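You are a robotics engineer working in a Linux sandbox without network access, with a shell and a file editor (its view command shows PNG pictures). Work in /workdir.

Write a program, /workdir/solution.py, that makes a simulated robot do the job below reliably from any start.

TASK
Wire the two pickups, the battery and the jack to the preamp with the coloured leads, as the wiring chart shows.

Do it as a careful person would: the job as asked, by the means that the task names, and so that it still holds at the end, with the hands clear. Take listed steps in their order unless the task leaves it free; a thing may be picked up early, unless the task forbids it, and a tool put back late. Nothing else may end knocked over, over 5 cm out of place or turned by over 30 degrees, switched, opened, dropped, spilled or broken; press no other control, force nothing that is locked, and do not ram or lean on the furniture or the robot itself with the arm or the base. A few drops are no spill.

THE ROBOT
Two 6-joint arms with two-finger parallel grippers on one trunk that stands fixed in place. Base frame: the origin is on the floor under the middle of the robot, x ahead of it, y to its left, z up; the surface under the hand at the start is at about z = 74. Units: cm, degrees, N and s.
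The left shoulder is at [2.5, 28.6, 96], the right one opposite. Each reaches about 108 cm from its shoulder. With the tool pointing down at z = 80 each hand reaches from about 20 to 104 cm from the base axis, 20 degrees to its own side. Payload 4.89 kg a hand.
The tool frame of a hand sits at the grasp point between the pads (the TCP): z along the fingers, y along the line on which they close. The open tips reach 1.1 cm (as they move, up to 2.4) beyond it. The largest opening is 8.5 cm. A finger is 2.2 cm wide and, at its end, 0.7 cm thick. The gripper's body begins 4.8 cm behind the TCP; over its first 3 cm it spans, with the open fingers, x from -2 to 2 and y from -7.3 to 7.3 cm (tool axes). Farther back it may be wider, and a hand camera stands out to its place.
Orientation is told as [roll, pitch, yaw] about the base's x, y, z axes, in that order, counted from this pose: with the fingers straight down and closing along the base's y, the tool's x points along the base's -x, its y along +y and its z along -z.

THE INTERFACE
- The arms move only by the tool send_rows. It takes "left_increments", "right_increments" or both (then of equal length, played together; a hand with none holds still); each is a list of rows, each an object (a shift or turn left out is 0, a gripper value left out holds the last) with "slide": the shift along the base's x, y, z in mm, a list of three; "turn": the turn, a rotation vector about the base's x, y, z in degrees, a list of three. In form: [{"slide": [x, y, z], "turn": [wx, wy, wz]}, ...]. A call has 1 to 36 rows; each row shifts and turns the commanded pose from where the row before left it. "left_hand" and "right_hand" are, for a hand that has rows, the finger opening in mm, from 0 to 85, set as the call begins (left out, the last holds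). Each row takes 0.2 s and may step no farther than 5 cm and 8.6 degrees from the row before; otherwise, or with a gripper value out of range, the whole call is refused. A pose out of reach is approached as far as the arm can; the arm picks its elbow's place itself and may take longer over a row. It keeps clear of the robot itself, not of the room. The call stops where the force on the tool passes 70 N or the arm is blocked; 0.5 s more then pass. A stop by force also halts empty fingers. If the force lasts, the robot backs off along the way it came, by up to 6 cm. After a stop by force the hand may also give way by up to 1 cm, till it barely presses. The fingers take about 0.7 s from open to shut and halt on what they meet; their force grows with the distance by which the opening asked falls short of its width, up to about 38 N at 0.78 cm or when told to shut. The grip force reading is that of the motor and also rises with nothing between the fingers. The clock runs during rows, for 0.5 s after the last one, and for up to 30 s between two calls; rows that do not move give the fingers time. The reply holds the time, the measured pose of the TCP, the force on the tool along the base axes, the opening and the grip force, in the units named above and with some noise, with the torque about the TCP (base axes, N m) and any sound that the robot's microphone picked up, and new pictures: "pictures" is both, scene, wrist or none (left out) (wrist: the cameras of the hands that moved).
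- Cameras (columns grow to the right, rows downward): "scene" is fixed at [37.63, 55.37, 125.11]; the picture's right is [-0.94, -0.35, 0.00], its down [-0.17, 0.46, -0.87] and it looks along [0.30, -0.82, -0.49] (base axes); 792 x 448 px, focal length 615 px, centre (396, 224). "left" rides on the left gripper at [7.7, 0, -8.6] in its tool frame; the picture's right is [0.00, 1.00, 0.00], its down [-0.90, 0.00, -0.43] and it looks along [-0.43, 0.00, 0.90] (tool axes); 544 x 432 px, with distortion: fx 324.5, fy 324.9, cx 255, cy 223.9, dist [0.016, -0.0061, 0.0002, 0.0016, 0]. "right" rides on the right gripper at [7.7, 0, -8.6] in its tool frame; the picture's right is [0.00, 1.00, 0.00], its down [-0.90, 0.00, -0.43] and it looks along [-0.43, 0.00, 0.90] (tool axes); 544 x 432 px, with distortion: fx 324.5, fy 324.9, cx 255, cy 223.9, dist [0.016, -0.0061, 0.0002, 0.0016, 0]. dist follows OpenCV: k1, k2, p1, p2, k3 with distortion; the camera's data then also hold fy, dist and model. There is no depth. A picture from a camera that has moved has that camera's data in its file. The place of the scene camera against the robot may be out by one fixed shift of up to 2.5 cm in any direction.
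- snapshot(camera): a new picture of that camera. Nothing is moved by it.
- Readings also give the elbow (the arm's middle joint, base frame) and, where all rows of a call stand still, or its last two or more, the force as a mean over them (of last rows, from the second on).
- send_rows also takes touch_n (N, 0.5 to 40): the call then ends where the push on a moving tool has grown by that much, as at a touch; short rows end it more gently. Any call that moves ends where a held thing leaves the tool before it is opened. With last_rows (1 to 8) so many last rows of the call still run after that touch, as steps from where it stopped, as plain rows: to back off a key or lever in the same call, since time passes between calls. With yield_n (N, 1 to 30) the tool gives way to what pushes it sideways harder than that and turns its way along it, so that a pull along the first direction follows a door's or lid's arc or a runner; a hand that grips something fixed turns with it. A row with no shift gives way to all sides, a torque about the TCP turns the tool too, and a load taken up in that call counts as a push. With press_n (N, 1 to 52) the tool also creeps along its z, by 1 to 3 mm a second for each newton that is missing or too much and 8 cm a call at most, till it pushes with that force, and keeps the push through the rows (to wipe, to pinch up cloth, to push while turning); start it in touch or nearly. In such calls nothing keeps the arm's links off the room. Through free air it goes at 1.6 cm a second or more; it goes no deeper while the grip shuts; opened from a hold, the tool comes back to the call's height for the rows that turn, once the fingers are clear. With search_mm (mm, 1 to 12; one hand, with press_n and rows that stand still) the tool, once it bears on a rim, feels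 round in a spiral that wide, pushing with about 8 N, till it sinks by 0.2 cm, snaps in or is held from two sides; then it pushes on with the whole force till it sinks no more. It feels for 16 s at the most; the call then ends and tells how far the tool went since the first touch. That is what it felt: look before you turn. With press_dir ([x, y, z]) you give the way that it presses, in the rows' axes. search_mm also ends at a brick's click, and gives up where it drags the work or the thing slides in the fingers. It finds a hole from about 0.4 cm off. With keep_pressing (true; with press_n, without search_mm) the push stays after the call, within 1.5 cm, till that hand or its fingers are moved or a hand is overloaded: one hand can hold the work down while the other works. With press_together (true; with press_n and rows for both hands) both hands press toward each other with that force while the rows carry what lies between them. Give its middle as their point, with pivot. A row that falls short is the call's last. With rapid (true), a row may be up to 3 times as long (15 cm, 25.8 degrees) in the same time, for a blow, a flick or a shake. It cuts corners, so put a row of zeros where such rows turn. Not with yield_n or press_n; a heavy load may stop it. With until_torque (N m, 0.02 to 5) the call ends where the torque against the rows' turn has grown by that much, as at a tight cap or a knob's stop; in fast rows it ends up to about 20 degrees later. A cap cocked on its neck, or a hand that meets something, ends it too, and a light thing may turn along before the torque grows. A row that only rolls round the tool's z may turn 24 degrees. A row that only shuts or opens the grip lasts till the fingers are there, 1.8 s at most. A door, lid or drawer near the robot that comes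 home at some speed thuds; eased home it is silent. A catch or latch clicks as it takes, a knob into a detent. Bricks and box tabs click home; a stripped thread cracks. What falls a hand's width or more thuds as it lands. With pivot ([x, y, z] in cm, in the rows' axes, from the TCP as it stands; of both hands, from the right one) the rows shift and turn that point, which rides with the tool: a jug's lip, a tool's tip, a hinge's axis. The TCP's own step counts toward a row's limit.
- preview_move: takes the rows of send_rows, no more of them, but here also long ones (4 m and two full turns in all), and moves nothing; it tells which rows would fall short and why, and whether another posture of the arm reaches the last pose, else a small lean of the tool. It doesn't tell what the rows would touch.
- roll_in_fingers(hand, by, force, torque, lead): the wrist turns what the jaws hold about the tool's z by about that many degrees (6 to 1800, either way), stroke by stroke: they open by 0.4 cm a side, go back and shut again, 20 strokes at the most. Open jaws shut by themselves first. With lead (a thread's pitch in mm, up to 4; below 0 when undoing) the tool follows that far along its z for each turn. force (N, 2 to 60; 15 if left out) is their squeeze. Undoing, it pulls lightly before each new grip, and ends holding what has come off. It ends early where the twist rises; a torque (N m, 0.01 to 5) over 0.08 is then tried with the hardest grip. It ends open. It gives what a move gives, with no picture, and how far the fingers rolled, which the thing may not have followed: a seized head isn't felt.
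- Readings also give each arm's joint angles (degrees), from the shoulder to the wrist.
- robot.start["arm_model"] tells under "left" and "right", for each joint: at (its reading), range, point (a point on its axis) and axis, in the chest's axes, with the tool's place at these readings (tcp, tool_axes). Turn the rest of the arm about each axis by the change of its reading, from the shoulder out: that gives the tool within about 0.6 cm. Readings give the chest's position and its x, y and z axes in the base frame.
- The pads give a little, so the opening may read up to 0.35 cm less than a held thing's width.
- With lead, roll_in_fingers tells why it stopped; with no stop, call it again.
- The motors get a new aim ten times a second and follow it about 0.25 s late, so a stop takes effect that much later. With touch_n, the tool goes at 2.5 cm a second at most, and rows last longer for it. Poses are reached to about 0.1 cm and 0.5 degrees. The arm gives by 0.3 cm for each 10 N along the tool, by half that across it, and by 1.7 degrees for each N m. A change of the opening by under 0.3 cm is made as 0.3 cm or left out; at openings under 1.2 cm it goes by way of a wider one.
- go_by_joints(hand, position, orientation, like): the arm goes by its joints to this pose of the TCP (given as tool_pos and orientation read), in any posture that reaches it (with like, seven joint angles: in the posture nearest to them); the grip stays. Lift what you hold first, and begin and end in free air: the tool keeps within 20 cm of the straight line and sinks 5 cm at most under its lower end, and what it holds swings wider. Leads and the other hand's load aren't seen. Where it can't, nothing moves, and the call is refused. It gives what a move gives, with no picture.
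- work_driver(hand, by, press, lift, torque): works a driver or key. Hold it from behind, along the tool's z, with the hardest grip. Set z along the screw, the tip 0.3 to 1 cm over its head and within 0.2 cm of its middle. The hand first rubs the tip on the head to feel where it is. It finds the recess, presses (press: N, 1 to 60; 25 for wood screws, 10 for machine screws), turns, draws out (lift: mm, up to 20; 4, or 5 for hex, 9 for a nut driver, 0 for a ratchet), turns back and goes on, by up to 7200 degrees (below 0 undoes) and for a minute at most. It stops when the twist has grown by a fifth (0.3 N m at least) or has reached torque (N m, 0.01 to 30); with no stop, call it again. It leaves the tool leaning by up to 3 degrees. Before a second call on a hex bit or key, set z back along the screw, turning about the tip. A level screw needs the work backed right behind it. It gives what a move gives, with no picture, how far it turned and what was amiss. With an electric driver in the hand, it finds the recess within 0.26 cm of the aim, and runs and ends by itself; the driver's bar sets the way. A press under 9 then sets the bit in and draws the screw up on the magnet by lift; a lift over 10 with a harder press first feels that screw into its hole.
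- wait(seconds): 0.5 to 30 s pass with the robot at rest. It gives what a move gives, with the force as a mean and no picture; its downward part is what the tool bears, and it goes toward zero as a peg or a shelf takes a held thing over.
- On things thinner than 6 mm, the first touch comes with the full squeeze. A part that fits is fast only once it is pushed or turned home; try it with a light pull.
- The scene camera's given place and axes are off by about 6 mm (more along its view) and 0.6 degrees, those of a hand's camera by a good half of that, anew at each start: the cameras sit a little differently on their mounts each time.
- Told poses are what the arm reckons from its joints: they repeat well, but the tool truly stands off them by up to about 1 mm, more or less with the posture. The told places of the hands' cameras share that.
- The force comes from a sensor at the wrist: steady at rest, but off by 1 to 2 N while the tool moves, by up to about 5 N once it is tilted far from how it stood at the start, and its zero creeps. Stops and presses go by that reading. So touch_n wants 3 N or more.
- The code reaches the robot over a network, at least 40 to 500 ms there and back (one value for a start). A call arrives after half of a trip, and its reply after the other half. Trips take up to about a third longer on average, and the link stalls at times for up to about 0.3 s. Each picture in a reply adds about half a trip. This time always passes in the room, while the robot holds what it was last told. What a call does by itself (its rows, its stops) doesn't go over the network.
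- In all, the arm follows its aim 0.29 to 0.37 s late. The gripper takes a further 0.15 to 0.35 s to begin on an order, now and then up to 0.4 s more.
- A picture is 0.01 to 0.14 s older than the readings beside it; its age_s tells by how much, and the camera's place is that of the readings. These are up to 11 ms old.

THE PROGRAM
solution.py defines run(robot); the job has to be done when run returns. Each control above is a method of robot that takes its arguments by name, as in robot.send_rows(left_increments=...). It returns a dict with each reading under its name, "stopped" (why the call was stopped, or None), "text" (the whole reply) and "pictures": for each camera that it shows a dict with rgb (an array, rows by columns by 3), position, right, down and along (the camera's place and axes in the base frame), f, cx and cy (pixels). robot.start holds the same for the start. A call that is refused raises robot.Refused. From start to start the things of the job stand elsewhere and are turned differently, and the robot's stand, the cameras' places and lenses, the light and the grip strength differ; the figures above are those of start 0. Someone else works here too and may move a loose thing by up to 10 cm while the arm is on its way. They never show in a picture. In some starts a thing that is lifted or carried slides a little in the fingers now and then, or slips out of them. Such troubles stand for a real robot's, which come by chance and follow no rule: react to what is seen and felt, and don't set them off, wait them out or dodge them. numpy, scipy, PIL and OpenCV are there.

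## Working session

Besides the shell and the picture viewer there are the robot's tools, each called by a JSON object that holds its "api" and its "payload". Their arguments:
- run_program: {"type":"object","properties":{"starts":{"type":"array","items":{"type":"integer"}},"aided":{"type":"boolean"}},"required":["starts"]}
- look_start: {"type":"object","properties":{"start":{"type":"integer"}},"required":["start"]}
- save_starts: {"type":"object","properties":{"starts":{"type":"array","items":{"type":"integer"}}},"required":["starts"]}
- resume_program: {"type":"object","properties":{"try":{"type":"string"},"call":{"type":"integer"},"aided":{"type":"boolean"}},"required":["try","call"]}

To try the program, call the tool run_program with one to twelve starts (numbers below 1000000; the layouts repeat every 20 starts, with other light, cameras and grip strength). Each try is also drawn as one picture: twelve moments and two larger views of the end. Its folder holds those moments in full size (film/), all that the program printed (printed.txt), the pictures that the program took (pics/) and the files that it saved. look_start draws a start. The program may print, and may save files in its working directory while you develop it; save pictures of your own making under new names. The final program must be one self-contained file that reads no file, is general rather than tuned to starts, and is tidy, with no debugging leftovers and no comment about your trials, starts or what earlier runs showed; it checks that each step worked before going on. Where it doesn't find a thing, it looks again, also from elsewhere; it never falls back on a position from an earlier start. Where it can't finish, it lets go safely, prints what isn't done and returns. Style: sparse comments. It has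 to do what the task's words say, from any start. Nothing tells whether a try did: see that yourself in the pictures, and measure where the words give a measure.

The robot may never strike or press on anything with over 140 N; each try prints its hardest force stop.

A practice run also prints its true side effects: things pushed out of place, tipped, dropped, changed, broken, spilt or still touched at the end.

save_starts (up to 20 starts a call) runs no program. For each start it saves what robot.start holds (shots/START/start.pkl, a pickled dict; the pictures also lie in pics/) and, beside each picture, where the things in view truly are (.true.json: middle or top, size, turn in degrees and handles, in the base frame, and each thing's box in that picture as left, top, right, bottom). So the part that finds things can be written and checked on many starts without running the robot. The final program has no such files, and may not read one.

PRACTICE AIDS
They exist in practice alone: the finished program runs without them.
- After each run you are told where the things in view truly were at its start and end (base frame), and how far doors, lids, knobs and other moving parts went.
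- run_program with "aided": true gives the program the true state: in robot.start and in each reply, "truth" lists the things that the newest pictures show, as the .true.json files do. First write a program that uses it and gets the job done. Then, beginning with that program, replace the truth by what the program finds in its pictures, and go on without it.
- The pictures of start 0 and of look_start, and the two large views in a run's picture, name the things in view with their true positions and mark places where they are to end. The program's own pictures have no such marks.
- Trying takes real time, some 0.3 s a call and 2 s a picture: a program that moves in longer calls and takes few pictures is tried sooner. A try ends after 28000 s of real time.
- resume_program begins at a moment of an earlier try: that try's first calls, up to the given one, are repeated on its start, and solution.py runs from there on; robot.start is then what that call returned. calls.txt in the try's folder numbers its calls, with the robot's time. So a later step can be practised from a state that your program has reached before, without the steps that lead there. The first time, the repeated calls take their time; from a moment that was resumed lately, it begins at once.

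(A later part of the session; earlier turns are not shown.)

View /workdir/tmp/g0.png

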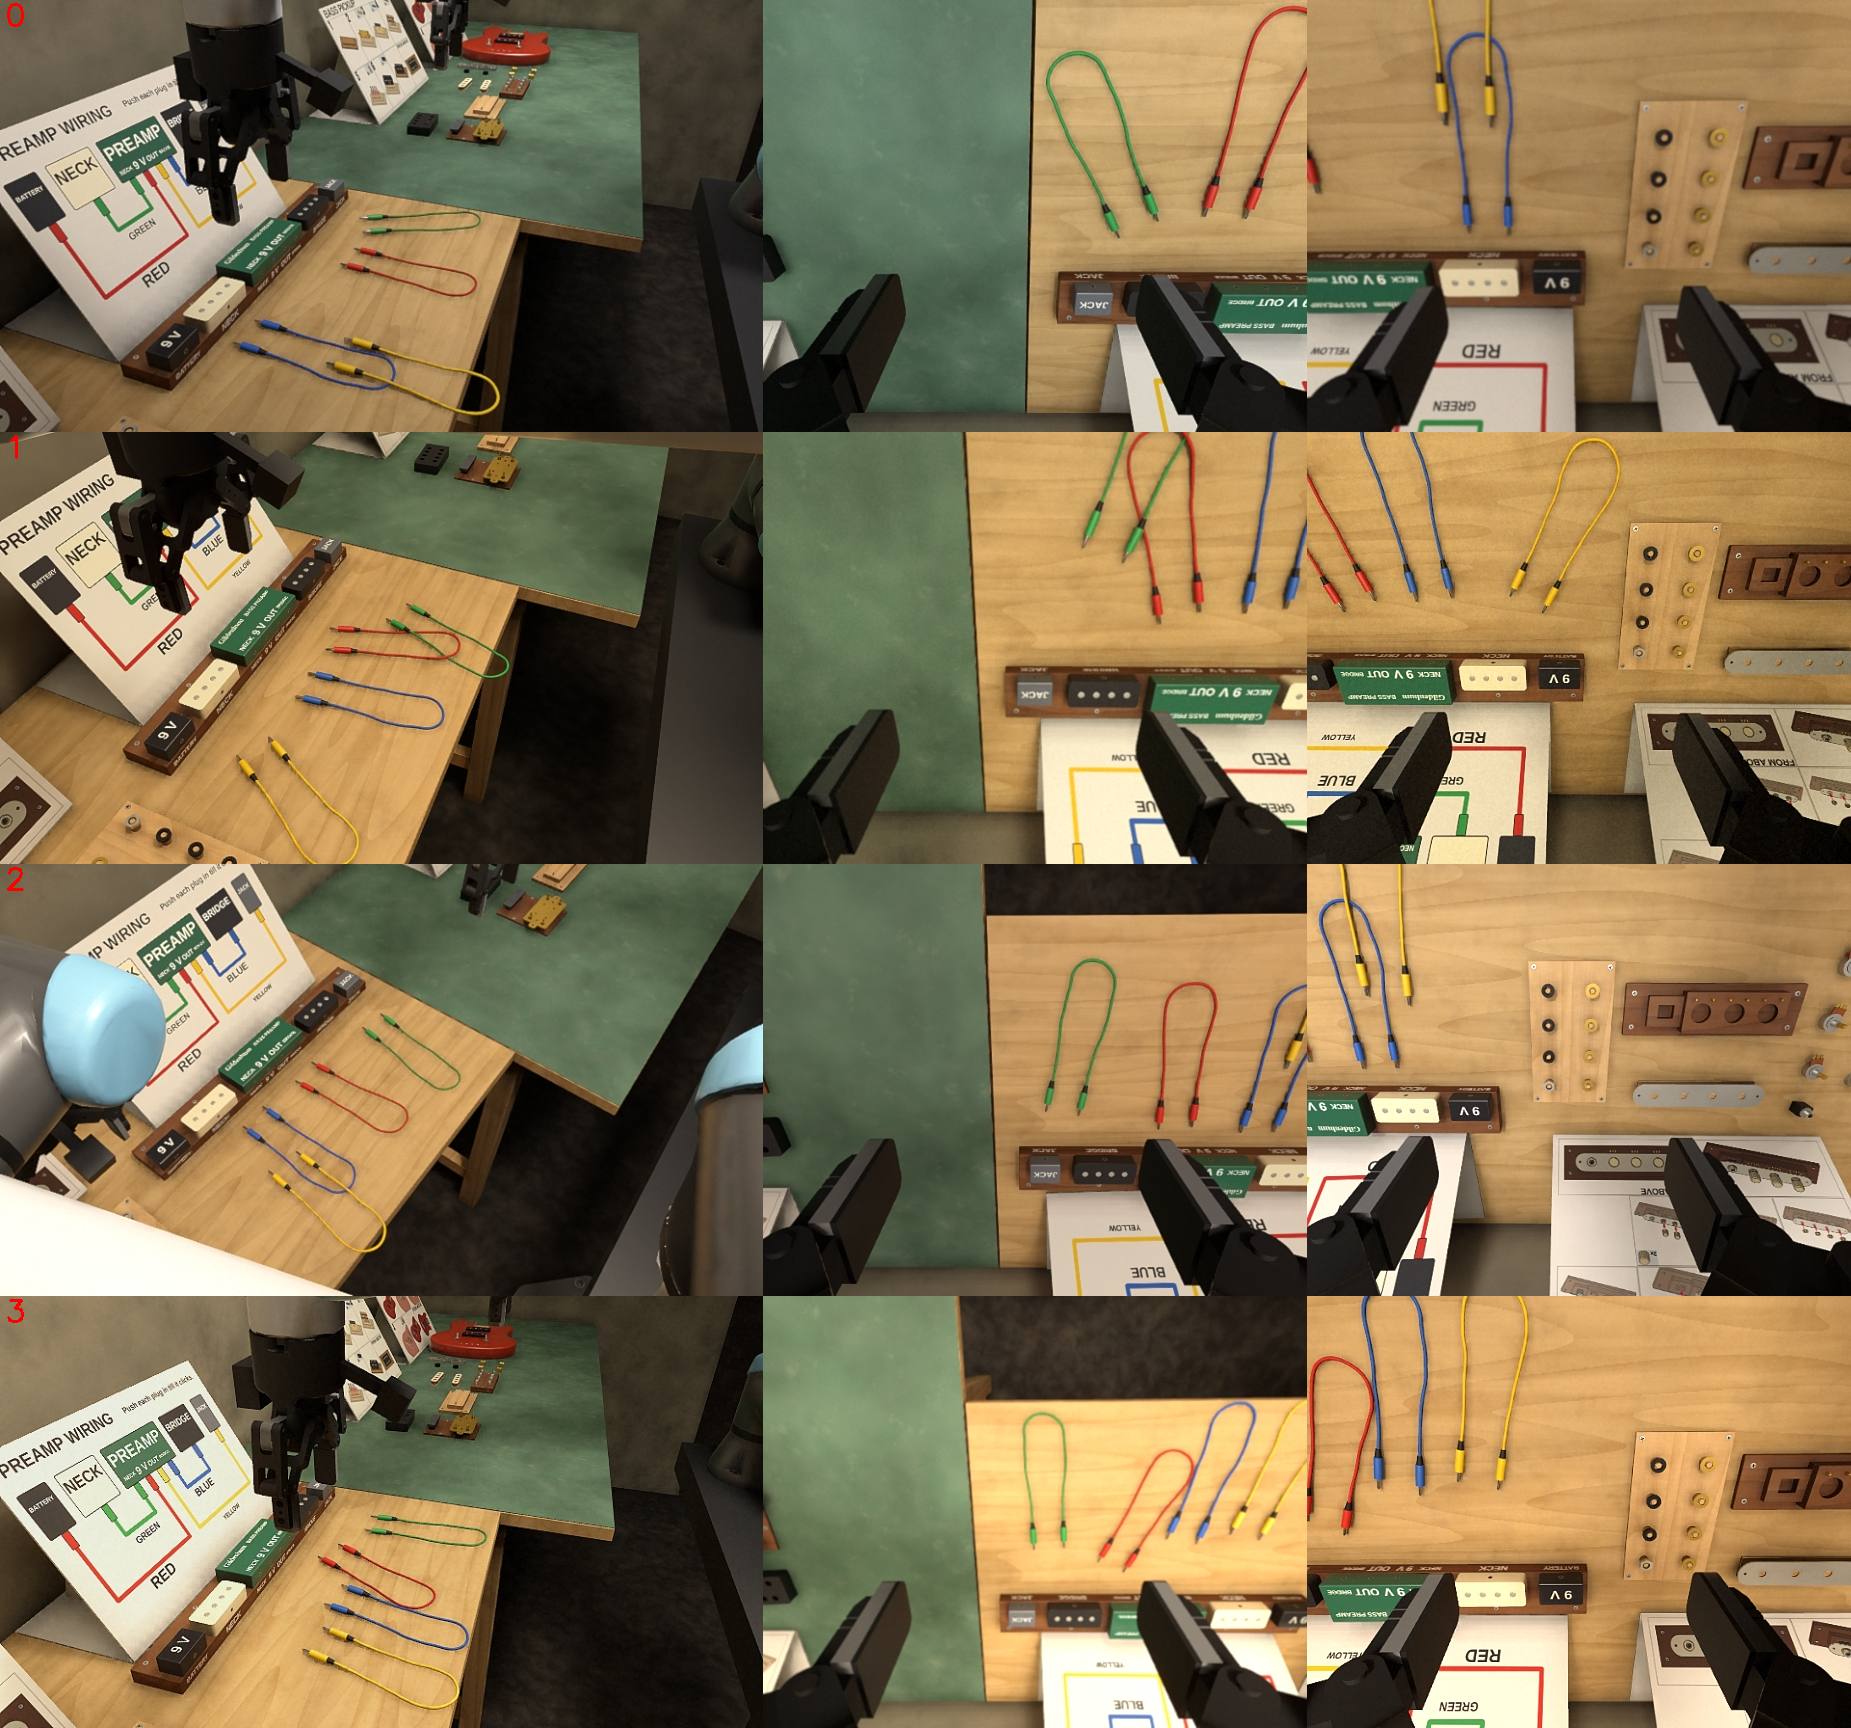

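View /workdir/tmp/g4.png

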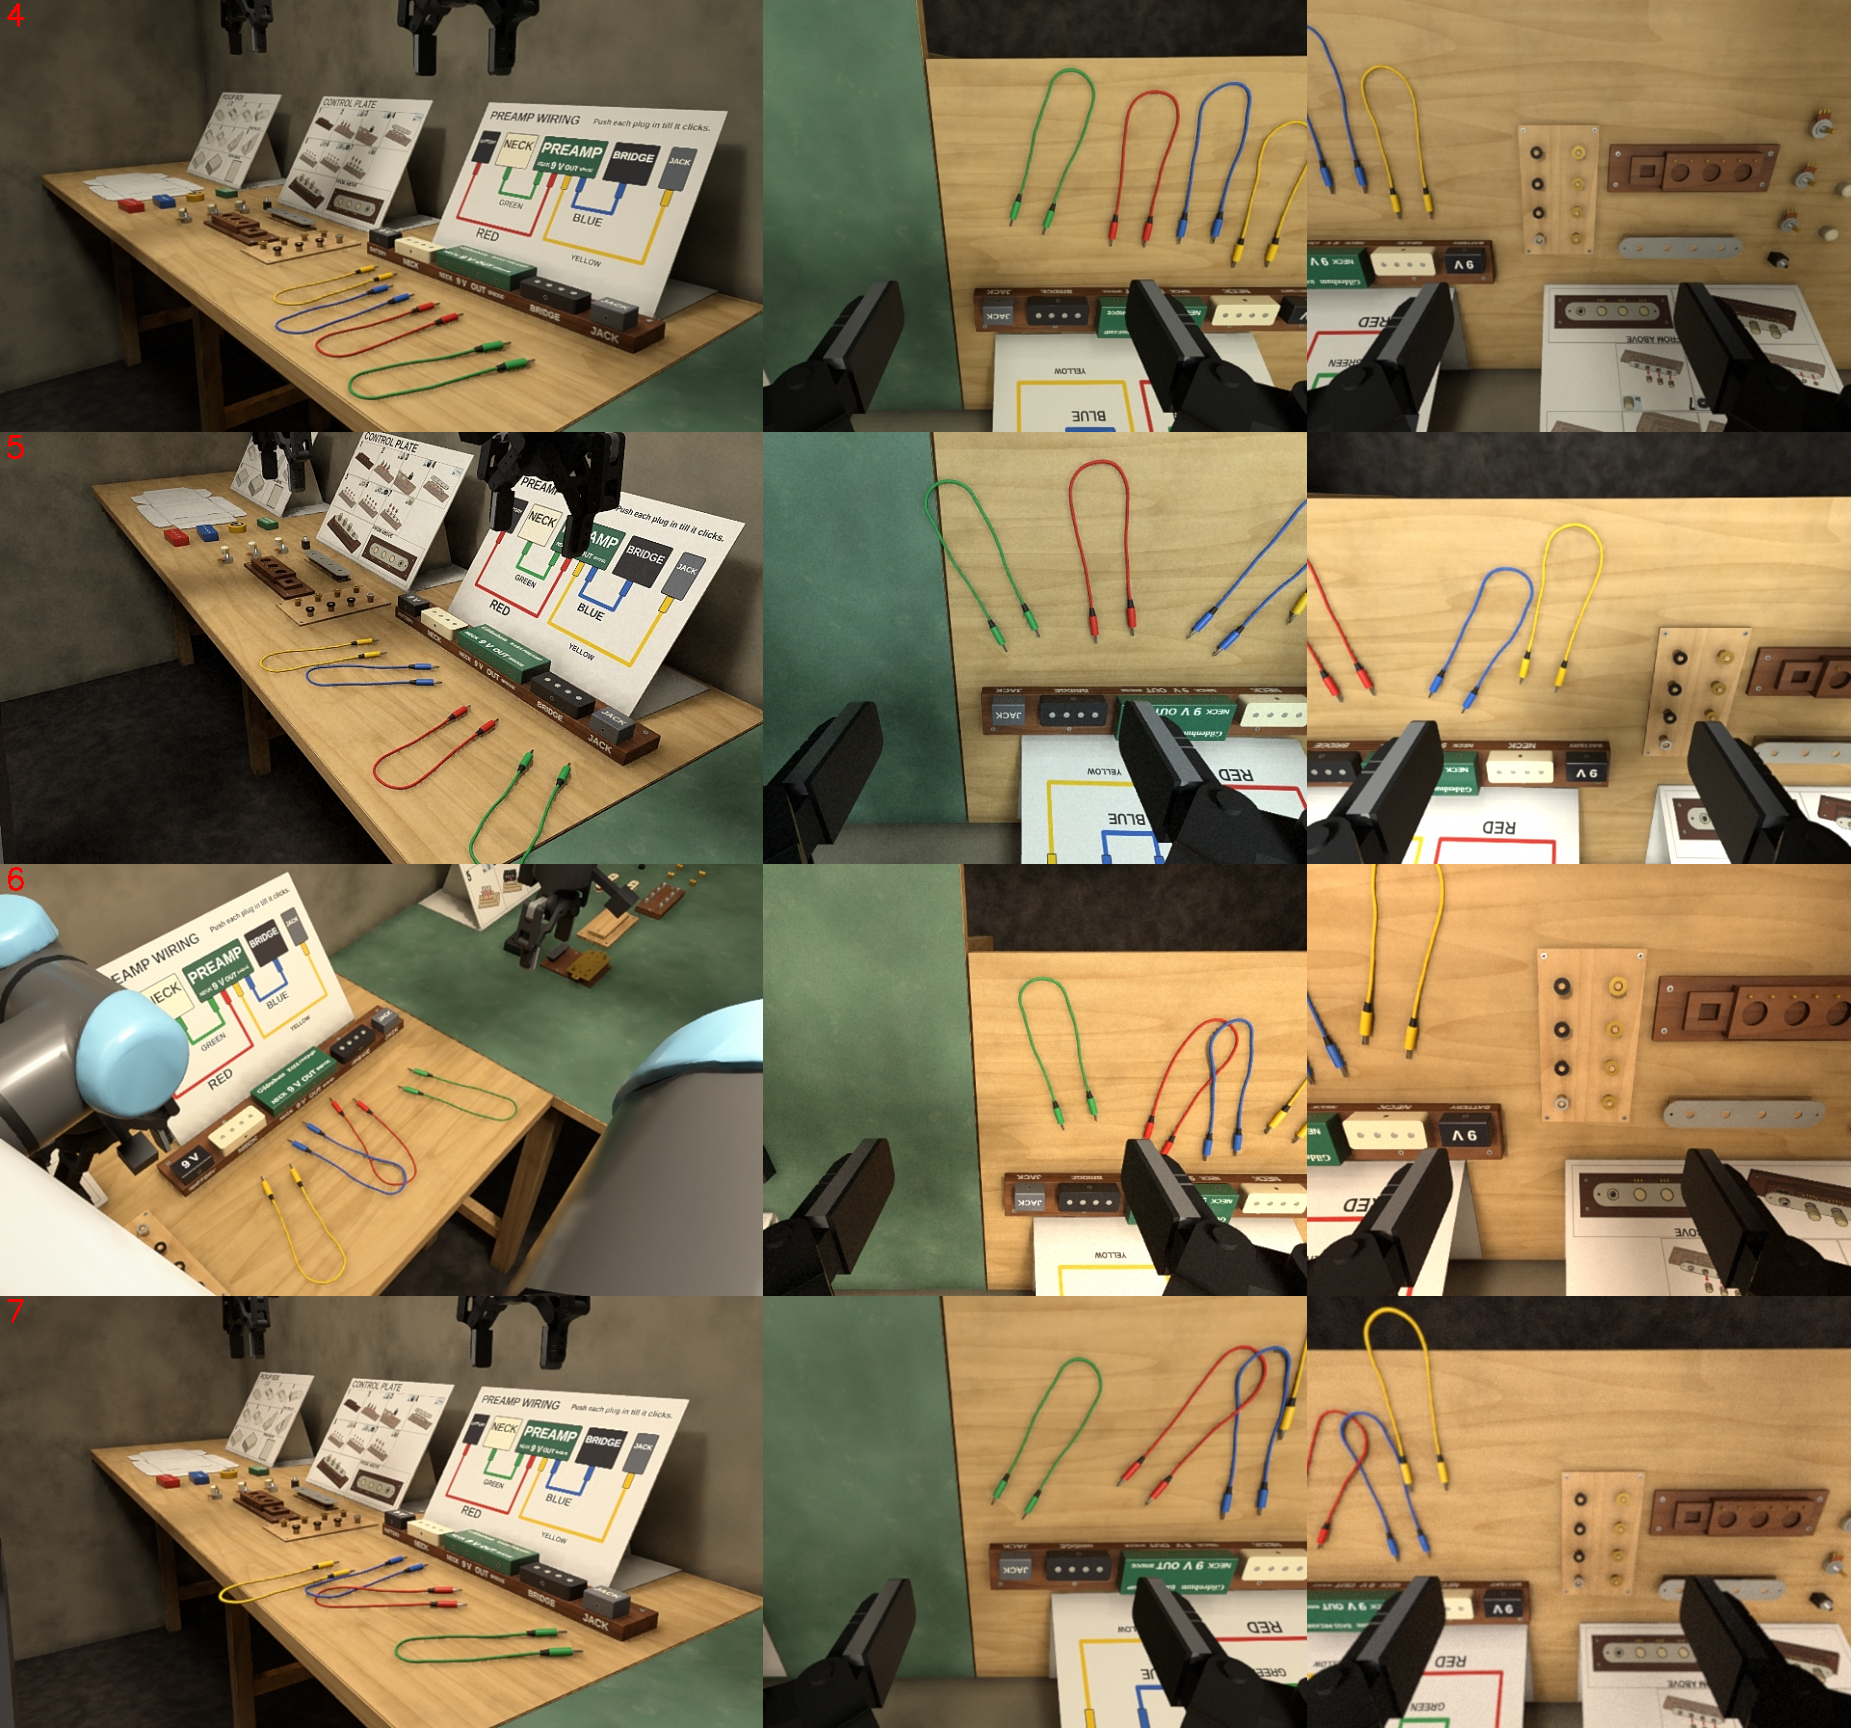

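```bash
cd /workdir; python3 -c "
import cv2, numpy as np
rows=[]
for g in range(8,20,3):
    r=[]
    for s in range(g,g+3):
        i=cv2.imread(f'shots/{s}/pics/000_scene.png'); i=cv2.resize(i,(640,362),interpolation=cv2.INTER_AREA)
        cv2.putText(i,str(s),(5,25),0,1,(0,0,255),2); r.append(i)
    rows.append(np.hstack(r))
cv2.imwrite('tmp/a.png',np.vstack(rows))
"
python3 -c "
import pickle, json, numpy as np
for s in range(20):
    st=pickle.load(open(f'shots/{s}/start.pkl','rb'))
    th={}
    for c in ['scene','left','right']:
        for t in json.load(open(f'shots/{s}/pics/000_{c}.true.json'))['things']:
            th[(t['name'],tuple(t['centre']))]=t
    p=st['pictures']
    print(s,st['left_tool_pos'],st['right_tool_pos'],st['chest position'],'f',p['left']['f'],p['left']['cx'],p['left']['cy'],p['left']['rgb'].shape,p['right']['f'],p['right']['rgb'].shape)
    print('   ',' '.join(f\"{t['name'][0]}{t['centre']}/{t['yaw']+90:.0f}/{t['tilt']}\" for t in th.values() if 'plug' in t['name']).replace(', ',','))
    print('   ',[t['centre'] for t in th.values() if 'hex jack' in t['name']], set(t['name'] for t in th.values() if 'plug' not in t['name'] and 'lead' not in t['name'] and 'nut' not in t['name']) if s<1 else '')
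"

```

```text
0 [63.96, 13.14, 101.04] [60.09, -41.09, 100.96] [-0.0, -0.01, 96.01] f 324.5 255.0 223.9 (432, 544, 3) 324.5 (432, 544, 3)
    g[66.9,-25.9,74.5]/28/90 g[69.2,-30.1,74.5]/28/90 r[66.3,-14.6,74.5]/-3/90 r[66.1,-19.4,74.5]/-3/90 y[59.1,5.9,74.5]/-3/88 y[58.8,1.0,74.5]/-3/90 b[71.7,6.7,74.5]/-3/90 b[71.5,2.0,74.5]/-3/90
    [[75.6, 23.5, 75.8]] set()
1 [59.59, 22.92, 107.93] [58.64, -24.33, 104.91] [0.02, -0.01, 96.0] f 324.5 255.0 223.9 (432, 544, 3) 324.5 (432, 544, 3)
    g[55.6,-11.5,74.6]/-19/87 g[53.9,-16.3,74.5]/-18/90 r[61.4,-2.8,74.5]/18/90 r[63.0,-7.4,74.5]/19/90 y[63.2,21.3,74.5]/-28/90 y[60.9,17.1,74.5]/-28/90 b[60.9,7.9,74.5]/6/90 b[61.4,3.2,74.5]/6/90
    [[70.6, 33.5, 75.8]] 
2 [63.35, 44.92, 109.23] [53.74, -15.9, 107.37] [-0.0, 0.0, 95.99] f 324.5 255.0 223.9 (432, 544, 3) 324.5 (432, 544, 3)
    g[68.4,-7.0,74.5]/-9/90 g[67.7,-11.7,74.5]/-9/90 r[70.2,9.2,74.5]/5/90 r[70.7,4.4,74.5]/5/90 y[62.2,25.3,74.5]/-5/90 y[61.0,19.9,74.5]/-1/89 b[71.1,21.6,74.5]/-1/90 b[71.2,16.8,74.5]/0/90
    [] 
3 [64.64, 28.19, 102.84] [53.28, -17.34, 111.22] [0.01, 0.0, 95.98] f 324.5 255.0 223.9 (432, 544, 3) 324.5 (432, 544, 3)
    g[69.6,-10.6,74.5]/4/90 g[70.0,-15.4,74.5]/4/90 r[74.5,0.6,74.5]/-23/90 r[72.6,-3.8,74.5]/-23/90 y[68.3,20.5,74.5]/-12/90 y[67.3,15.8,74.5]/-12/90 b[69.0,10.9,74.5]/-10/90 b[68.1,6.2,74.5]/-13/90
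    [] 
4 [65.37, 41.83, 110.34] [58.98, -14.49, 106.56] [-0.01, -0.0, 96.01] f 324.5 255.0 223.9 (432, 544, 3) 324.5 (432, 544, 3)
    g[69.8,-10.1,74.5]/-16/90 g[68.5,-14.7,74.5]/-16/90 r[71.8,3.9,74.5]/-2/90 r[71.6,-0.9,74.5]/-2/90 y[75.2,22.2,74.5]/1/90 y[75.3,17.4,74.5]/1/90 b[71.2,13.4,74.5]/1/90 b[71.3,8.6,74.5]/1/90
    [] 
5 [57.63, 14.42, 103.62] [64.73, -26.81, 105.67] [0.01, -0.01, 96.01] f 324.5 255.0 223.9 (432, 544, 3) 324.5 (432, 544, 3)
    g[71.5,-24.2,74.5]/26/90 g[73.7,-28.5,74.5]/26/90 r[71.2,-11.4,74.5]/13/90 r[72.3,-16.1,74.5]/13/90 y[70.7,14.0,74.5]/-15/90 y[69.5,9.3,74.5]/-15/90 b[74.4,1.7,74.5]/-32/90 b[71.9,-2.4,74.5]/-32/90
    [] 
6 [65.41, 33.75, 100.93] [50.49, -24.33, 105.44] [-0.01, 0.0, 96.0] f 324.5 255.0 223.9 (432, 544, 3) 324.5 (432, 544, 3)
    g[64.6,-13.6,74.5]/19/90 g[66.1,-18.2,74.5]/19/90 r[71.7,-2.2,74.5]/-15/90 r[68.5,-5.3,74.5]/-4/90 y[68.2,16.7,74.5]/-20/90 y[66.6,12.2,74.5]/-20/90 b[70.4,7.9,74.5]/10/90 b[71.3,3.8,74.5]/5/90
    [] 
7 [53.94, 41.02, 107.23] [60.94, -11.57, 106.56] [-0.01, -0.0, 95.98] f 324.5 255.0 223.9 (432, 544, 3) 324.5 (432, 544, 3)
    g[70.4,-10.0,74.5]/-29/90 g[68.1,-14.2,74.5]/-29/90 r[68.4,7.0,74.5]/-32/90 r[65.8,2.9,74.5]/-36/90 y[59.2,25.5,74.5]/2/90 y[59.4,20.8,74.5]/2/90 b[69.8,21.2,74.5]/9/90 b[70.4,16.5,74.5]/4/90
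    [] 
8 [64.1, 32.9, 106.03] [65.11, -28.34, 105.99] [-0.01, -0.01, 95.99] f 324.5 255.0 223.9 (432, 544, 3) 324.5 (432, 544, 3)
    g[71.7,-12.6,74.5]/-14/90 g[70.6,-17.3,74.5]/-14/90 r[72.1,-1.6,74.5]/-18/90 r[70.7,-5.1,74.5]/-18/90 y[71.3,16.4,74.5]/-30/90 y[68.9,12.2,74.5]/-30/90 b[74.9,7.6,74.5]/2/90 b[75.1,2.8,74.5]/-4/90
    [] 
9 [57.68, 38.25, 101.91] [60.98, -23.17, 102.74] [0.0, 0.01, 96.01] f 324.5 255.0 223.9 (432, 544, 3) 324.5 (432, 544, 3)
    g[65.4,-15.9,74.5]/11/90 g[66.4,-20.6,74.5]/11/90 r[63.7,2.3,74.5]/27/90 r[65.9,-1.9,74.5]/27/90 y[58.8,26.8,74.5]/17/90 y[60.2,22.2,74.5]/17/90 b[65.0,13.9,74.5]/-5/90 b[64.5,9.2,74.5]/-5/90
    [] 
10 [68.1, 26.12, 104.22] [62.85, -23.3, 110.68] [-0.01, 0.0, 95.99] f 324.5 255.0 223.9 (432, 544, 3) 324.5 (432, 544, 3)
    g[79.0,-16.4,74.5]/6/90 g[79.5,-21.1,74.5]/6/90 r[76.0,-4.5,74.5]/23/90 r[77.8,-8.9,74.5]/23/90 y[80.1,24.6,74.5]/6/90 y[80.6,19.8,74.5]/6/90 b[80.5,9.5,74.5]/15/90 b[81.8,4.8,74.5]/15/90
    [] 
11 [63.79, 15.19, 106.39] [60.32, -37.31, 102.04] [-0.0, -0.01, 96.0] f 324.5 255.0 223.9 (432, 544, 3) 324.5 (432, 544, 3)
    g[67.5,-19.4,74.5]/-17/90 g[66.2,-24.0,74.5]/-17/90 r[63.7,-4.8,74.5]/-13/90 r[64.0,-9.9,74.5]/-22/90 y[68.2,17.2,74.5]/-21/90 y[66.5,12.7,74.5]/-21/90 b[66.6,7.3,74.5]/10/90 b[66.8,2.7,74.5]/7/90
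    [[75.6, 28.5, 75.8]] 
12 [55.08, 10.41, 106.42] [62.86, -40.63, 109.84] [-0.0, -0.0, 96.0] f 324.5 255.0 223.9 (432, 544, 3) 324.5 (432, 544, 3)
    g[72.9,-26.1,74.5]/22/90 g[74.7,-30.5,74.5]/22/90 r[77.2,-11.8,74.5]/-7/90 r[76.6,-16.6,74.5]/-7/90 y[70.8,7.6,74.5]/-30/90 y[68.4,3.5,74.5]/-30/90 b[68.6,-10.9,74.5]/5/90 b[69.0,-15.7,74.5]/5/90
    [] 
13 [57.47, 35.12, 109.69] [65.47, -18.6, 102.53] [-0.01, 0.01, 96.02] f 324.5 255.0 223.9 (432, 544, 3) 324.5 (432, 544, 3)
    g[70.6,-12.6,74.5]/-27/90 g[69.2,-16.4,74.5]/-25/90 r[73.3,0.5,74.5]/185/92 r[70.9,-4.3,74.5]/133/90 y[72.8,22.8,74.5]/-8/90 y[72.1,18.1,74.5]/-8/90 b[75.4,8.5,74.5]/5/90 b[75.9,3.7,74.5]/5/90
    [] 
14 [61.01, 14.47, 101.64] [58.3, -34.56, 102.62] [-0.0, 0.02, 96.01] f 324.5 255.0 223.9 (432, 544, 3) 324.5 (432, 544, 3)
    g[73.6,-19.2,74.5]/28/90 g[75.8,-23.5,74.5]/28/90 r[70.8,-9.2,74.5]/19/90 r[72.4,-13.7,74.5]/19/90 y[74.0,15.1,74.5]/-16/90 y[72.7,10.5,74.5]/-16/90 b[71.6,-0.5,74.5]/-25/90 b[69.5,-4.9,74.5]/-25/90
    [] 
15 [53.82, 15.67, 100.88] [56.35, -23.57, 103.8] [-0.0, -0.0, 96.0] f 324.5 255.0 223.9 (432, 544, 3) 324.5 (432, 544, 3)
    g[64.7,-17.1,74.5]/-6/90 g[64.2,-21.8,74.5]/-6/90 r[63.6,-6.5,74.5]/20/90 r[64.7,-10.6,74.5]/16/90 y[65.3,17.3,74.5]/210/91 y[66.9,12.6,74.5]/174/90 b[71.1,6.4,74.5]/2/90 b[70.9,1.7,74.5]/-2/90
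    [] 
16 [65.13, 39.24, 103.67] [51.9, -21.18, 108.52] [-0.02, -0.0, 96.0] f 324.5 255.0 223.9 (432, 544, 3) 324.5 (432, 544, 3)
    g[64.1,-10.8,74.5]/-5/90 g[63.6,-15.6,74.5]/-5/90 r[61.8,-0.4,74.5]/11/90 r[62.7,-5.1,74.5]/11/90 y[56.5,16.5,74.5]/12/90 y[57.4,11.8,74.5]/12/90 b[65.7,13.2,74.5]/14/90 b[66.9,8.6,74.5]/14/90
    [[70.6, 38.5, 75.8]] 
17 [52.59, 19.42, 110.59] [64.32, -29.92, 101.74] [-0.0, 0.01, 96.01] f 324.5 255.0 223.9 (432, 544, 3) 324.5 (432, 544, 3)
    g[67.0,-19.9,74.5]/0/90 g[67.0,-24.7,74.5]/0/90 r[69.1,-11.1,74.5]/-23/90 r[67.2,-15.6,74.5]/-23/90 y[67.0,18.1,74.5]/2/90 y[67.2,13.3,74.5]/2/90 b[65.4,2.6,74.5]/2/90 b[65.5,-2.2,74.5]/2/90
    [] 
18 [63.33, 40.13, 105.34] [61.06, -11.12, 102.21] [0.0, 0.0, 95.99] f 324.5 255.0 223.9 (432, 544, 3) 324.5 (432, 544, 3)
    g[69.0,-4.9,74.5]/-15/90 g[67.5,-9.4,74.5]/-18/90 r[68.0,8.1,74.5]/18/90 r[69.5,3.6,74.5]/15/90 y[62.9,27.7,74.5]/-5/90 y[62.5,23.0,74.5]/-5/90 b[67.1,17.1,74.5]/-14/90 b[65.9,12.5,74.5]/-14/90
    [] 
19 [57.71, 30.9, 103.04] [69.11, -23.23, 102.99] [0.02, -0.01, 96.0] f 324.5 255.0 223.9 (432, 544, 3) 324.5 (432, 544, 3)
    g[60.6,-11.3,74.5]/8/90 g[61.2,-16.0,74.5]/8/90 r[66.0,-5.5,74.5]/36/90 r[68.8,-9.3,74.5]/36/90 y[62.4,13.1,74.5]/-1/90 y[61.8,6.9,74.5]/-3/90 b[69.8,10.3,74.5]/-3/90 b[66.6,5.4,74.5]/-4/90
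    [] 
```

View /workdir/tmp/a.png

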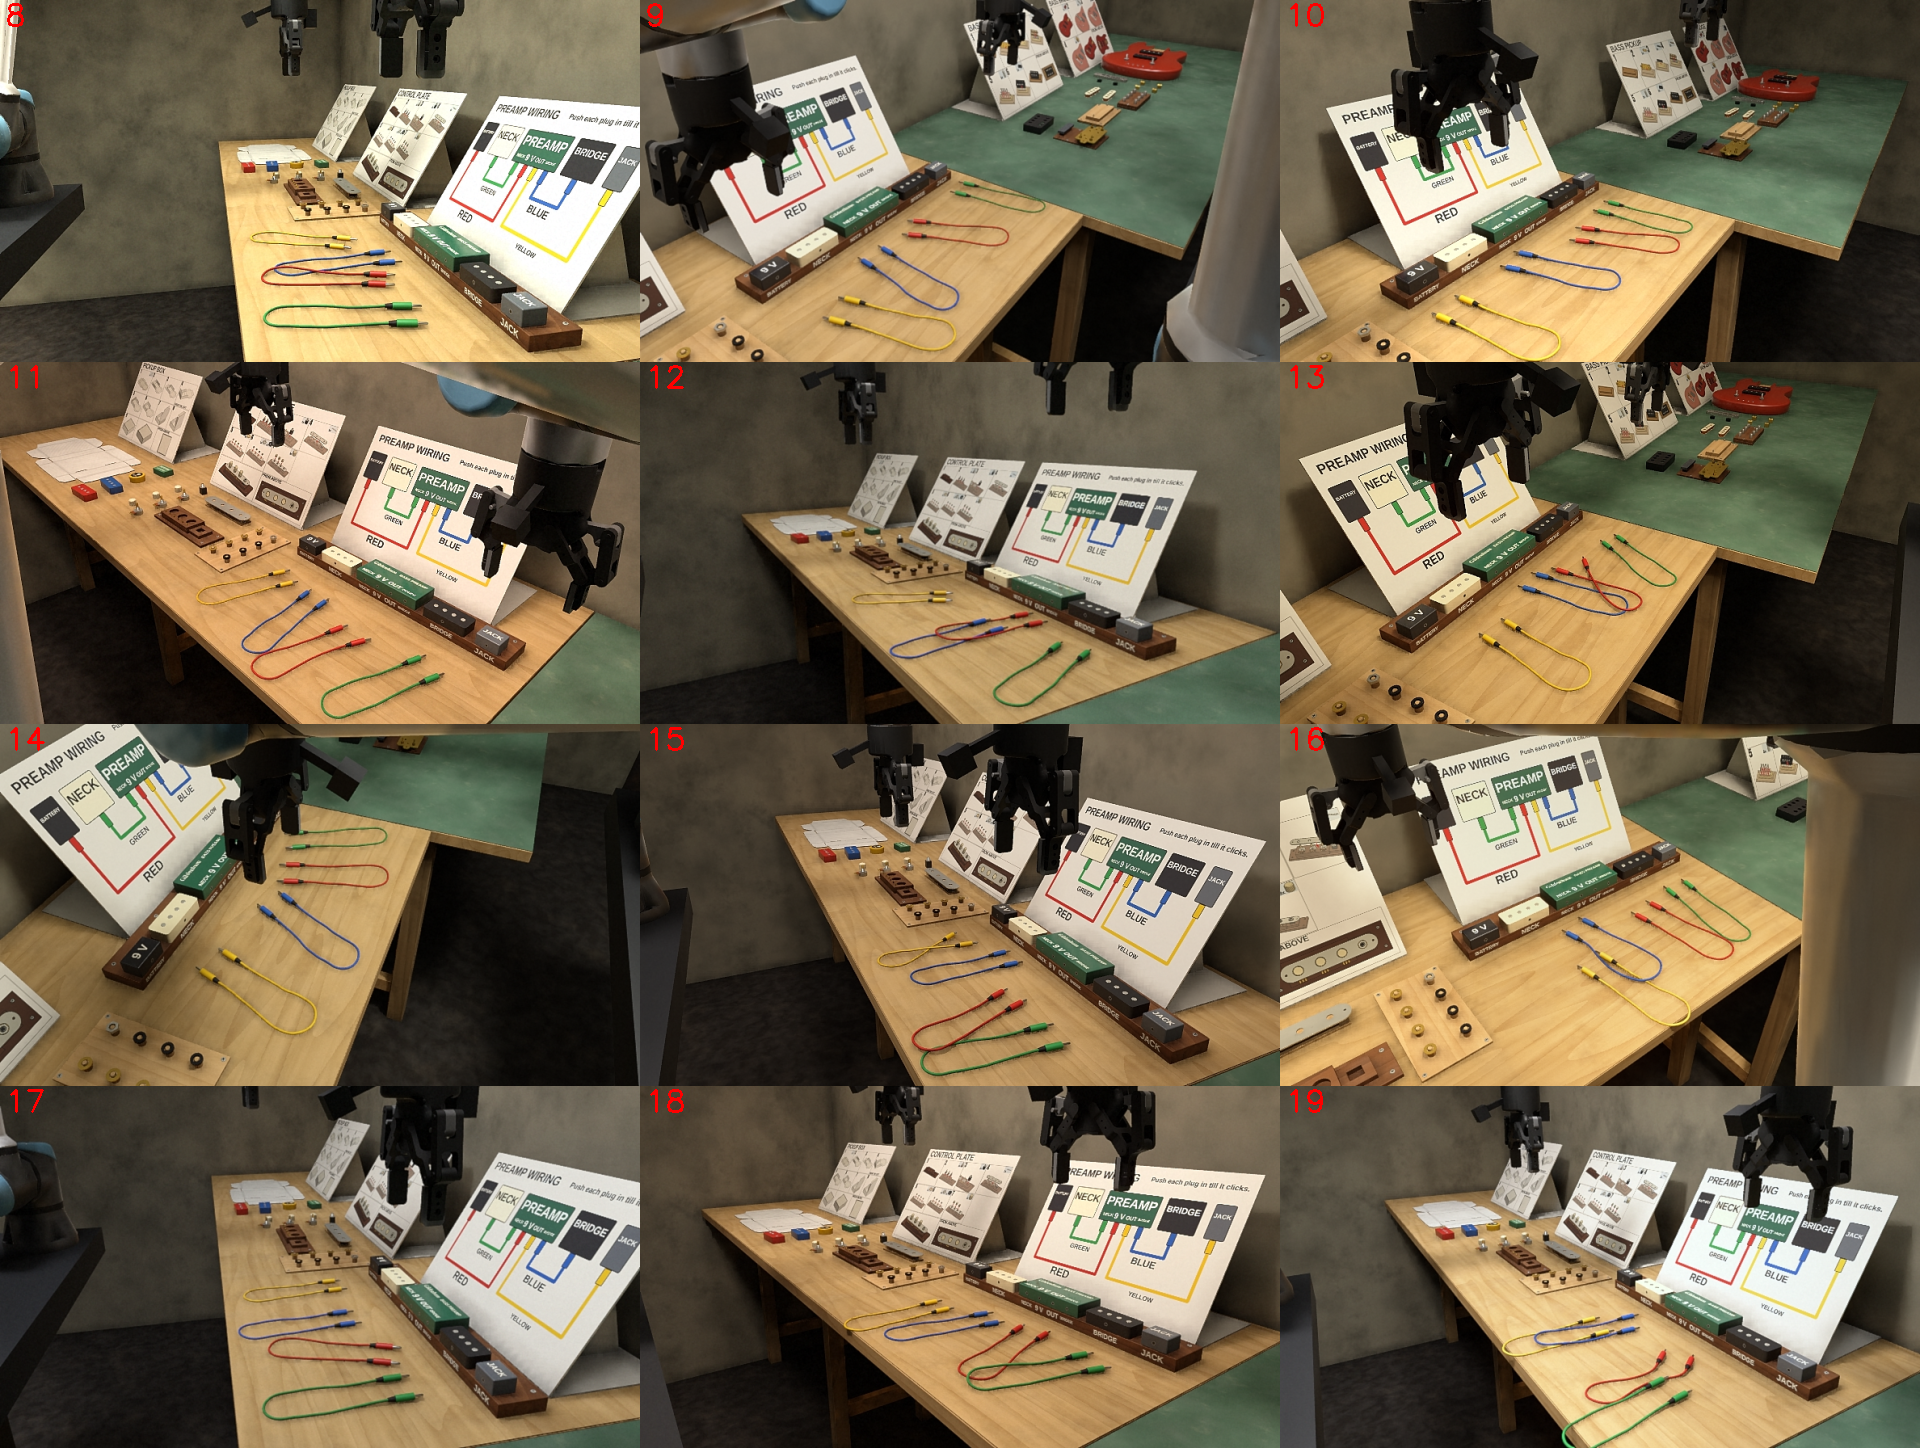

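```bash
cd /workdir; mkdir -p dev; cat > dev/base.py <<'EOF'
import numpy as np, cv2, pickle, time
from scipy.spatial.transform import Rotation as Rot
R0=np.diag([-1.,1,-1])
def rot(roll=0,pitch=0,yaw=0): return Rot.from_euler('xyz',[roll,pitch,yaw],degrees=True).as_matrix()@R0
class X:
    def __init__(s,robot):
        s.r=robot; s.last=robot.start; s.log=[]
    def pose(s,h): return np.array(s.last[h+'_tool_pos']),rot(*s.last[h+'_orientation'])
    def send(s,**k):
        t=time.time()
        r=s.r.send_rows(**k); s.last=r; s.log.append((k,r)); return r
    def move(s,h,p=None,R=None,step=4.0,ang=7,width=None,pic=None,still=0,**k):
        p0,Q=s.pose(h)
        p=p0 if p is None else np.array(p,float); R=Q if R is None else R
        d=p-p0; w=Rot.from_matrix(R@Q.T).as_rotvec(degrees=True)
        n=int(max(1,np.ceil(np.linalg.norm(d)/step),np.ceil(np.linalg.norm(w)/ang)))
        rows=[dict(slide=list(d*10/n),turn=list(w/n))]*n+[{'slide':[0,0,0]}]*still
        a={h+'_increments':rows}
        if width is not None: a[h+'_hand']=width
        if pic: a['pictures']=pic
        r=s.send(**a,**k)
        s.show(h,p)
        return r
    def show(s,h,p=None):
        r=s.last
        print(len(s.log),f"t={r['clock']}",h,'want',None if p is None else np.round(p,2),'at',r[h+'_tool_pos'],r[h+'_orientation'],'F',r[h+'_ft_force'],'T',r[h+'_wrist_torque'],'w',r[h+'_gripper_width'],r[h+'_grip_force'],r['stopped'])
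        extra=[l for l in r['text'].split('\n') if not l.startswith(('clock','left_','right_','chest'))]
        if extra: print('   ',extra)
    def dump(s):
        pickle.dump(s.log,open('log.pkl','wb'))
EOF
python3 - <<'EOF'
import pickle, numpy as np
st=pickle.load(open('shots/0/start.pkl','rb'))
def bp(p,u,v,z):
    d=p['along']+p['right']*(u-p['cx'])/p['f']+p['down']*(v-p['cy'])/p['f']
    return p['position']+d*(z-p['position'][2])/d[2]
L=st['pictures']['left'];R=st['pictures']['right']
print(bp(L,278,251,74),bp(L,277,304,76),bp(L,135,268,78),bp(L,212,268,78),bp(L,212,296,78),bp(L,120,272,78))
print(bp(R,296,271,74),bp(R,294,322,76),bp(R,453,293,78),bp(R,312,290,78),bp(R,349,315,78))
EOF
```

```text
[77.12773029 16.04984758 74.        ] [83.93718959 16.00421608 76.        ] [77.07261167 -0.76190351 78.        ] [77.06898322  8.14922292 78.        ] [81.08444581  7.92413245 78.        ] [77.62512558 -2.59567159 78.        ]
[ 76.20039235 -35.67143077  74.        ] [ 82.98171575 -35.7855127   76.        ] [ 76.62765637 -17.30000422  78.        ] [ 76.21750281 -34.22022228  78.        ] [ 80.02103798 -29.32810507  78.        ]
```

```bash
cd /workdir; cat dev/base.py > solution.py; cat >> solution.py <<'EOF'
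def run(robot):
    x=X(robot)
    x.move('left',[55,25,105])
    h='right'
    x.move(h,[62,-12,100],pic='wrist')
    x.move(h,[70,-10,86],pic='wrist')
    x.move(h,[72,-10,80],pic='wrist')
    x.move(h,[72,-10,80],width=10,still=5,pic='wrist')
    x.move(h,[72,-10,79],rot(pitch=-30),width=85,pic='wrist')
    x.move(h,[72,-26,80],rot(pitch=-30),pic='wrist')
    x.move(h,[72,6,80],rot(pitch=-30),pic='wrist')
    x.move(h,[66,-10,88],rot(pitch=-40),pic='wrist')
    x.move(h,[66.2,-14.6,84],rot(),pic='wrist')
    x.move(h,[66.2,-14.6,79],rot(),width=25,pic='wrist')
    x.move(h,[66,-7,79],rot(),width=10,still=4,pic='wrist')
    x.move(h,[66,-7,75],rot(),step=0.3,touch_n=4)
    x.move(h,None,None,still=3)
    x.move(h,[66,-7,80],rot(),width=25,still=3)
    x.move(h,[66,-7,75],rot(),step=0.3,touch_n=4)
    x.move(h,None,None,still=3)
    x.move(h,[66,-7,90],rot())
    x.dump()
EOF
```

```text
(no output)
```

{"api": "run_program", "payload": {"starts": [0], "aided": true}}

```text
start 0: the program ran to its end; ended at 41 s after 18 calls; force stops 0; side effects: none; picture: runs/002_start0/film.png
truly, at the start (base frame, cm): green lead middle [58.4, -33.2, 74.2]; green plug middle [66.9, -25.9, 74.5], turned -62.0 degrees; green plug middle [69.2, -30.1, 74.5], turned -62.0 degrees; red lead middle [55.3, -16.5, 74.2]; red plug middle [66.3, -14.6, 74.5], turned -93.0 degrees; red plug middle [66.1, -19.4, 74.5], turned -93.0 degrees; yellow lead middle [48.1, 4.0, 74.2]; yellow plug middle [59.1, 5.9, 74.5], turned -93.0 degrees; yellow plug middle [58.8, 1.0, 74.5], turned -93.0 degrees; blue lead middle [60.7, 4.9, 74.2]; blue plug middle [71.7, 6.7, 74.5], turned -93.0 degrees; blue plug middle [71.5, 2.0, 74.5], turned -93.0 degrees; knurled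 ring nut middle [62.4, 23.5, 75.8], turned 90.0 degrees; knurled ring nut middle [66.8, 23.5, 75.8], turned 90.0 degrees; knurled ring nut middle [71.2, 23.5, 75.8], turned 90.0 degrees; hex jack nut middle [75.6, 23.5, 75.8], turned 90.0 degrees
truly, at the end (base frame, cm): green lead middle [58.4, -33.2, 74.2]; green plug middle [66.9, -25.9, 74.5], turned -62.0 degrees; green plug middle [69.2, -30.1, 74.5], turned -62.0 degrees; red lead middle [55.3, -16.5, 74.2]; red plug middle [66.3, -14.6, 74.5], turned -93.0 degrees; red plug middle [66.1, -19.4, 74.5], turned -93.0 degrees; yellow lead middle [48.1, 4.0, 74.2]; yellow plug middle [59.1, 5.9, 74.5], turned -93.0 degrees; yellow plug middle [58.8, 1.0, 74.5], turned -93.0 degrees; blue lead middle [60.7, 4.9, 74.2]; blue plug middle [71.7, 6.7, 74.5], turned -93.0 degrees; blue plug middle [71.5, 2.0, 74.5], turned -93.0 degrees; wiring chart middle [94.6, -6.6, 87.3], turned -91.0 degrees; knurled ring nut middle [62.4, 23.5, 75.8], turned 90.0 degrees; brass washer middle [62.4, 29.1, 75.7], turned 90.0 degrees; knurled ring nut middle [66.8, 23.5, 75.8], turned 90.0 degrees
2 -14.6  84. ] at [66.18, -14.55, 84.0] [0.1, -0.1, 0.2] F [0.7, -0.4, 0.1] T [0.07, 0.1, 0.01] w 8.52 0.1 None
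    ["right joints allow a turn about the tool's z of: [160.0, -180.0]"]
11 t=24.6 right want [ 66.2 -14.6  79. ] at [66.19, -14.61, 79.0] [0.0, 0.1, -0.4] F [0.4, 0.3, 0.8] T [-0.03, 0.05, 0.0] w 2.57 0.1 None
    ["right joints allow a turn about the tool's z of: [160.0, -180.0]"]
12 t=26.9 right want [66. -7. 79.] at [66.02, -7.03, 79.0] [0.0, 0.1, 0.1] F [0.3, -0.6, 0.2] T [0.09, 0.03, -0.01] w 1.04 0.0 None
    ["right joints allow a turn about the tool's z of: [150.0, -190.0]"]
13 t=30.1 right want [66. -7. 75.] at [66.02, -7.04, 76.41] [0.0, 0.1, 0.1] F [0.5, -0.3, 1.6] T [0.05, 0.04, 0.01] w 1.04 0.1 stopped in row 11 (right hand): the force on the tool changed by as much as was asked; the commanded pose now lies on the row's line, as far along as the tool got
    ["right joints allow a turn about the tool's z of: [150.0, -190.0]", "stopped in row 11 (right hand): the force on the tool changed by as much as was asked; the commanded pose now lies on the row's line, as far along as the tool got"]
14 t=31.8 right want [66.02 -7.04 76.41] at [66.02, -7.04, 76.41] [0.0, 0.1, 0.1] F [0.2, -0.3, 1.0] T [0.05, 0.03, 0.01] w 1.04 0.1 None
    ["right joints allow a turn about the tool's z of: [150.0, -190.0]"]
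15 t=33.6 right want [66. -7. 80.] at [65.98, -6.95, 80.05] [-0.1, -0.4, 0.1] F [0.7, -0.4, -0.4] T [0.07, 0.08, -0.01] w 2.57 0.0 None
    ["right joints allow a turn about the tool's z of: [150.0, -190.0]"]
16 t=37.2 right want [66. -7. 75.] at [65.97, -6.96, 76.37] [-0.3, 0.1, 0.1] F [0.2, -0.4, 1.7] T [0.05, 0.04, 0.0] w 2.57 0.1 stopped in row 14 (right hand): the force on the tool changed by as much as was asked; the commanded pose now lies on the row's line, as far along as the tool got
    ["right joints allow a turn about the tool's z of: [150.0, -190.0]", "stopped in row 14 (right hand): the force on the tool changed by as much as was asked; the commanded pose now lies on the row's line, as far along as the tool got"]
17 t=39.0 right want [65.97 -6.96 76.37] at [65.97, -6.96, 76.37] [-0.3, 0.1, 0.1] F [0.4, -0.2, 0.4] T [0.04, 0.04, -0.01] w 2.57 0.1 None
    ["right joints allow a turn about the tool's z of: [150.0, -190.0]"]
18 t=40.8 right want [66. -7. 90.] at [66.02, -7.04, 90.0] [0.1, -0.1, -0.2] F [0.3, -0.2, -0.5] T [0.03, 0.04, -0.02] w 2.57 0.0 None
    ["right joints allow a turn about the tool's z of: [150.0, -190.0]"]
```

```bash
cd /workdir; ls runs/002_start0 runs/002_start0/pics; grep -v "joints allow" runs/002_start0/printed.txt | cut -c1-200 | head -12; cat runs/002_start0/calls.txt | head -5 | cut -c1-300
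cat > dev/mont.py <<'EOF'
import sys, cv2, numpy as np
out,cols,scale=sys.argv[1],int(sys.argv[2]),float(sys.argv[3])
ims=[]
for f in sys.argv[4:]:
    i=cv2.imread(f); i=cv2.resize(i,None,fx=scale,fy=scale,interpolation=cv2.INTER_CUBIC if scale>1 else cv2.INTER_AREA)
    cv2.putText(i,f.split('/')[-1][:-4],(4,14),0,0.5,(255,0,255),1); ims.append(i)
H=max(i.shape[0] for i in ims);W=max(i.shape[1] for i in ims)
ims=[np.pad(i,((0,H-i.shape[0]),(0,W-i.shape[1]),(0,0))) for i in ims]
while len(ims)%cols: ims.append(np.zeros_like(ims[0]))
cv2.imwrite(out,np.vstack([np.hstack(ims[k:k+cols]) for k in range(0,len(ims),cols)]))
EOF
python3 dev/mont.py tmp/a.png 3 1 $(ls runs/002_start0/pics/*right.png | tail -n +2)
```

```text
runs/002_start0:
calls.txt
film
film.png
log.pkl
pics
printed.txt
solution.py

runs/002_start0/pics:
000_left.json
000_left.png
000_right.json
000_right.png
000_scene.json
000_scene.png
002_right.json
002_right.png
003_right.json
003_right.png
005_right.json
005_right.png
006_right.json
006_right.png
007_right.json
007_right.png
009_right.json
009_right.png
010_right.json
010_right.png
011_right.json
011_right.png
013_right.json
013_right.png
014_right.json
014_right.png
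015_right.json
015_right.png
1 t=1.7 left want [ 55.  25. 105.] at [54.99, 24.95, 105.0] [-0.1, -0.1, 0.0] F [0.4, 0.1, 0.5] T [0.01, 0.05, 0.0] w 8.52 0.1 None
2 t=4.2 right want [ 62. -12. 100.] at [61.96, -12.02, 99.99] [-0.1, 0.0, 0.1] F [0.0, -0.3, 0.4] T [0.07, -0.02, -0.01] w 8.52 0.0 None
3 t=6.3 right want [ 70. -10.  86.] at [70.08, -10.08, 86.0] [0.0, 0.0, 0.1] F [-0.2, 0.2, 0.5] T [-0.02, -0.02, 0.01] w 8.52 0.1 None
4 t=7.8 right want [ 72. -10.  80.] at [71.97, -9.98, 79.98] [0.0, 0.0, 0.1] F [0.3, 0.1, 0.4] T [0.0, 0.04, 0.01] w 8.52 0.1 None
5 t=11.0 right want [ 72. -10.  80.] at [72.06, -9.96, 79.98] [0.0, 0.0, 0.1] F [0.2, 0.1, 0.7] T [-0.01, 0.04, 0.0] w 1.0 0.1 None
6 t=13.1 right want [ 72. -10.  79.] at [71.93, -10.02, 79.0] [-0.1, -30.0, 0.2] F [-0.1, -1.7, 1.9] T [0.2, 0.11, 0.11] w 8.52 0.1 None
7 t=15.2 right want [ 72. -26.  80.] at [72.0, -26.05, 80.0] [0.1, -30.2, -0.3] F [-0.2, -0.9, 1.6] T [0.09, 0.09, 0.05] w 8.52 0.1 None
8 t=18.1 right want [72.  6. 80.] at [71.96, 5.99, 80.03] [-0.3, -29.9, 0.1] F [-0.4, -1.5, 1.7] T [0.17, 0.05, 0.09] w 8.52 0.0 None
9 t=20.1 right want [ 66. -10.  88.] at [66.1, -10.05, 87.98] [0.5, -39.9, -0.1] F [-0.3, -1.6, 2.6] T [0.13, 0.2, 0.1] w 8.52 0.1 None
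10 t=22.4 right want [ 66.2 -14.6  84. ] at [66.18, -14.55, 84.0] [0.1, -0.1, 0.2] F [0.7, -0.4, 0.1] T [0.07, 0.1, 0.01] w 8.52 0.1 None
11 t=24.6 right want [ 66.2 -14.6  79. ] at [66.19, -14.61, 79.0] [0.0, 0.1, -0.4] F [0.4, 0.3, 0.8] T [-0.03, 0.05, 0.0] w 2.57 0.1 None
12 t=26.9 right want [66. -7. 79.] at [66.02, -7.03, 79.0] [0.0, 0.1, 0.1] F [0.3, -0.6, 0.2] T [0.09, 0.03, -0.01] w 1.04 0.0 None
1 1.7 s send_rows
2 4.2 s send_rows
3 6.3 s send_rows
4 7.8 s send_rows
5 11.0 s send_rows
```

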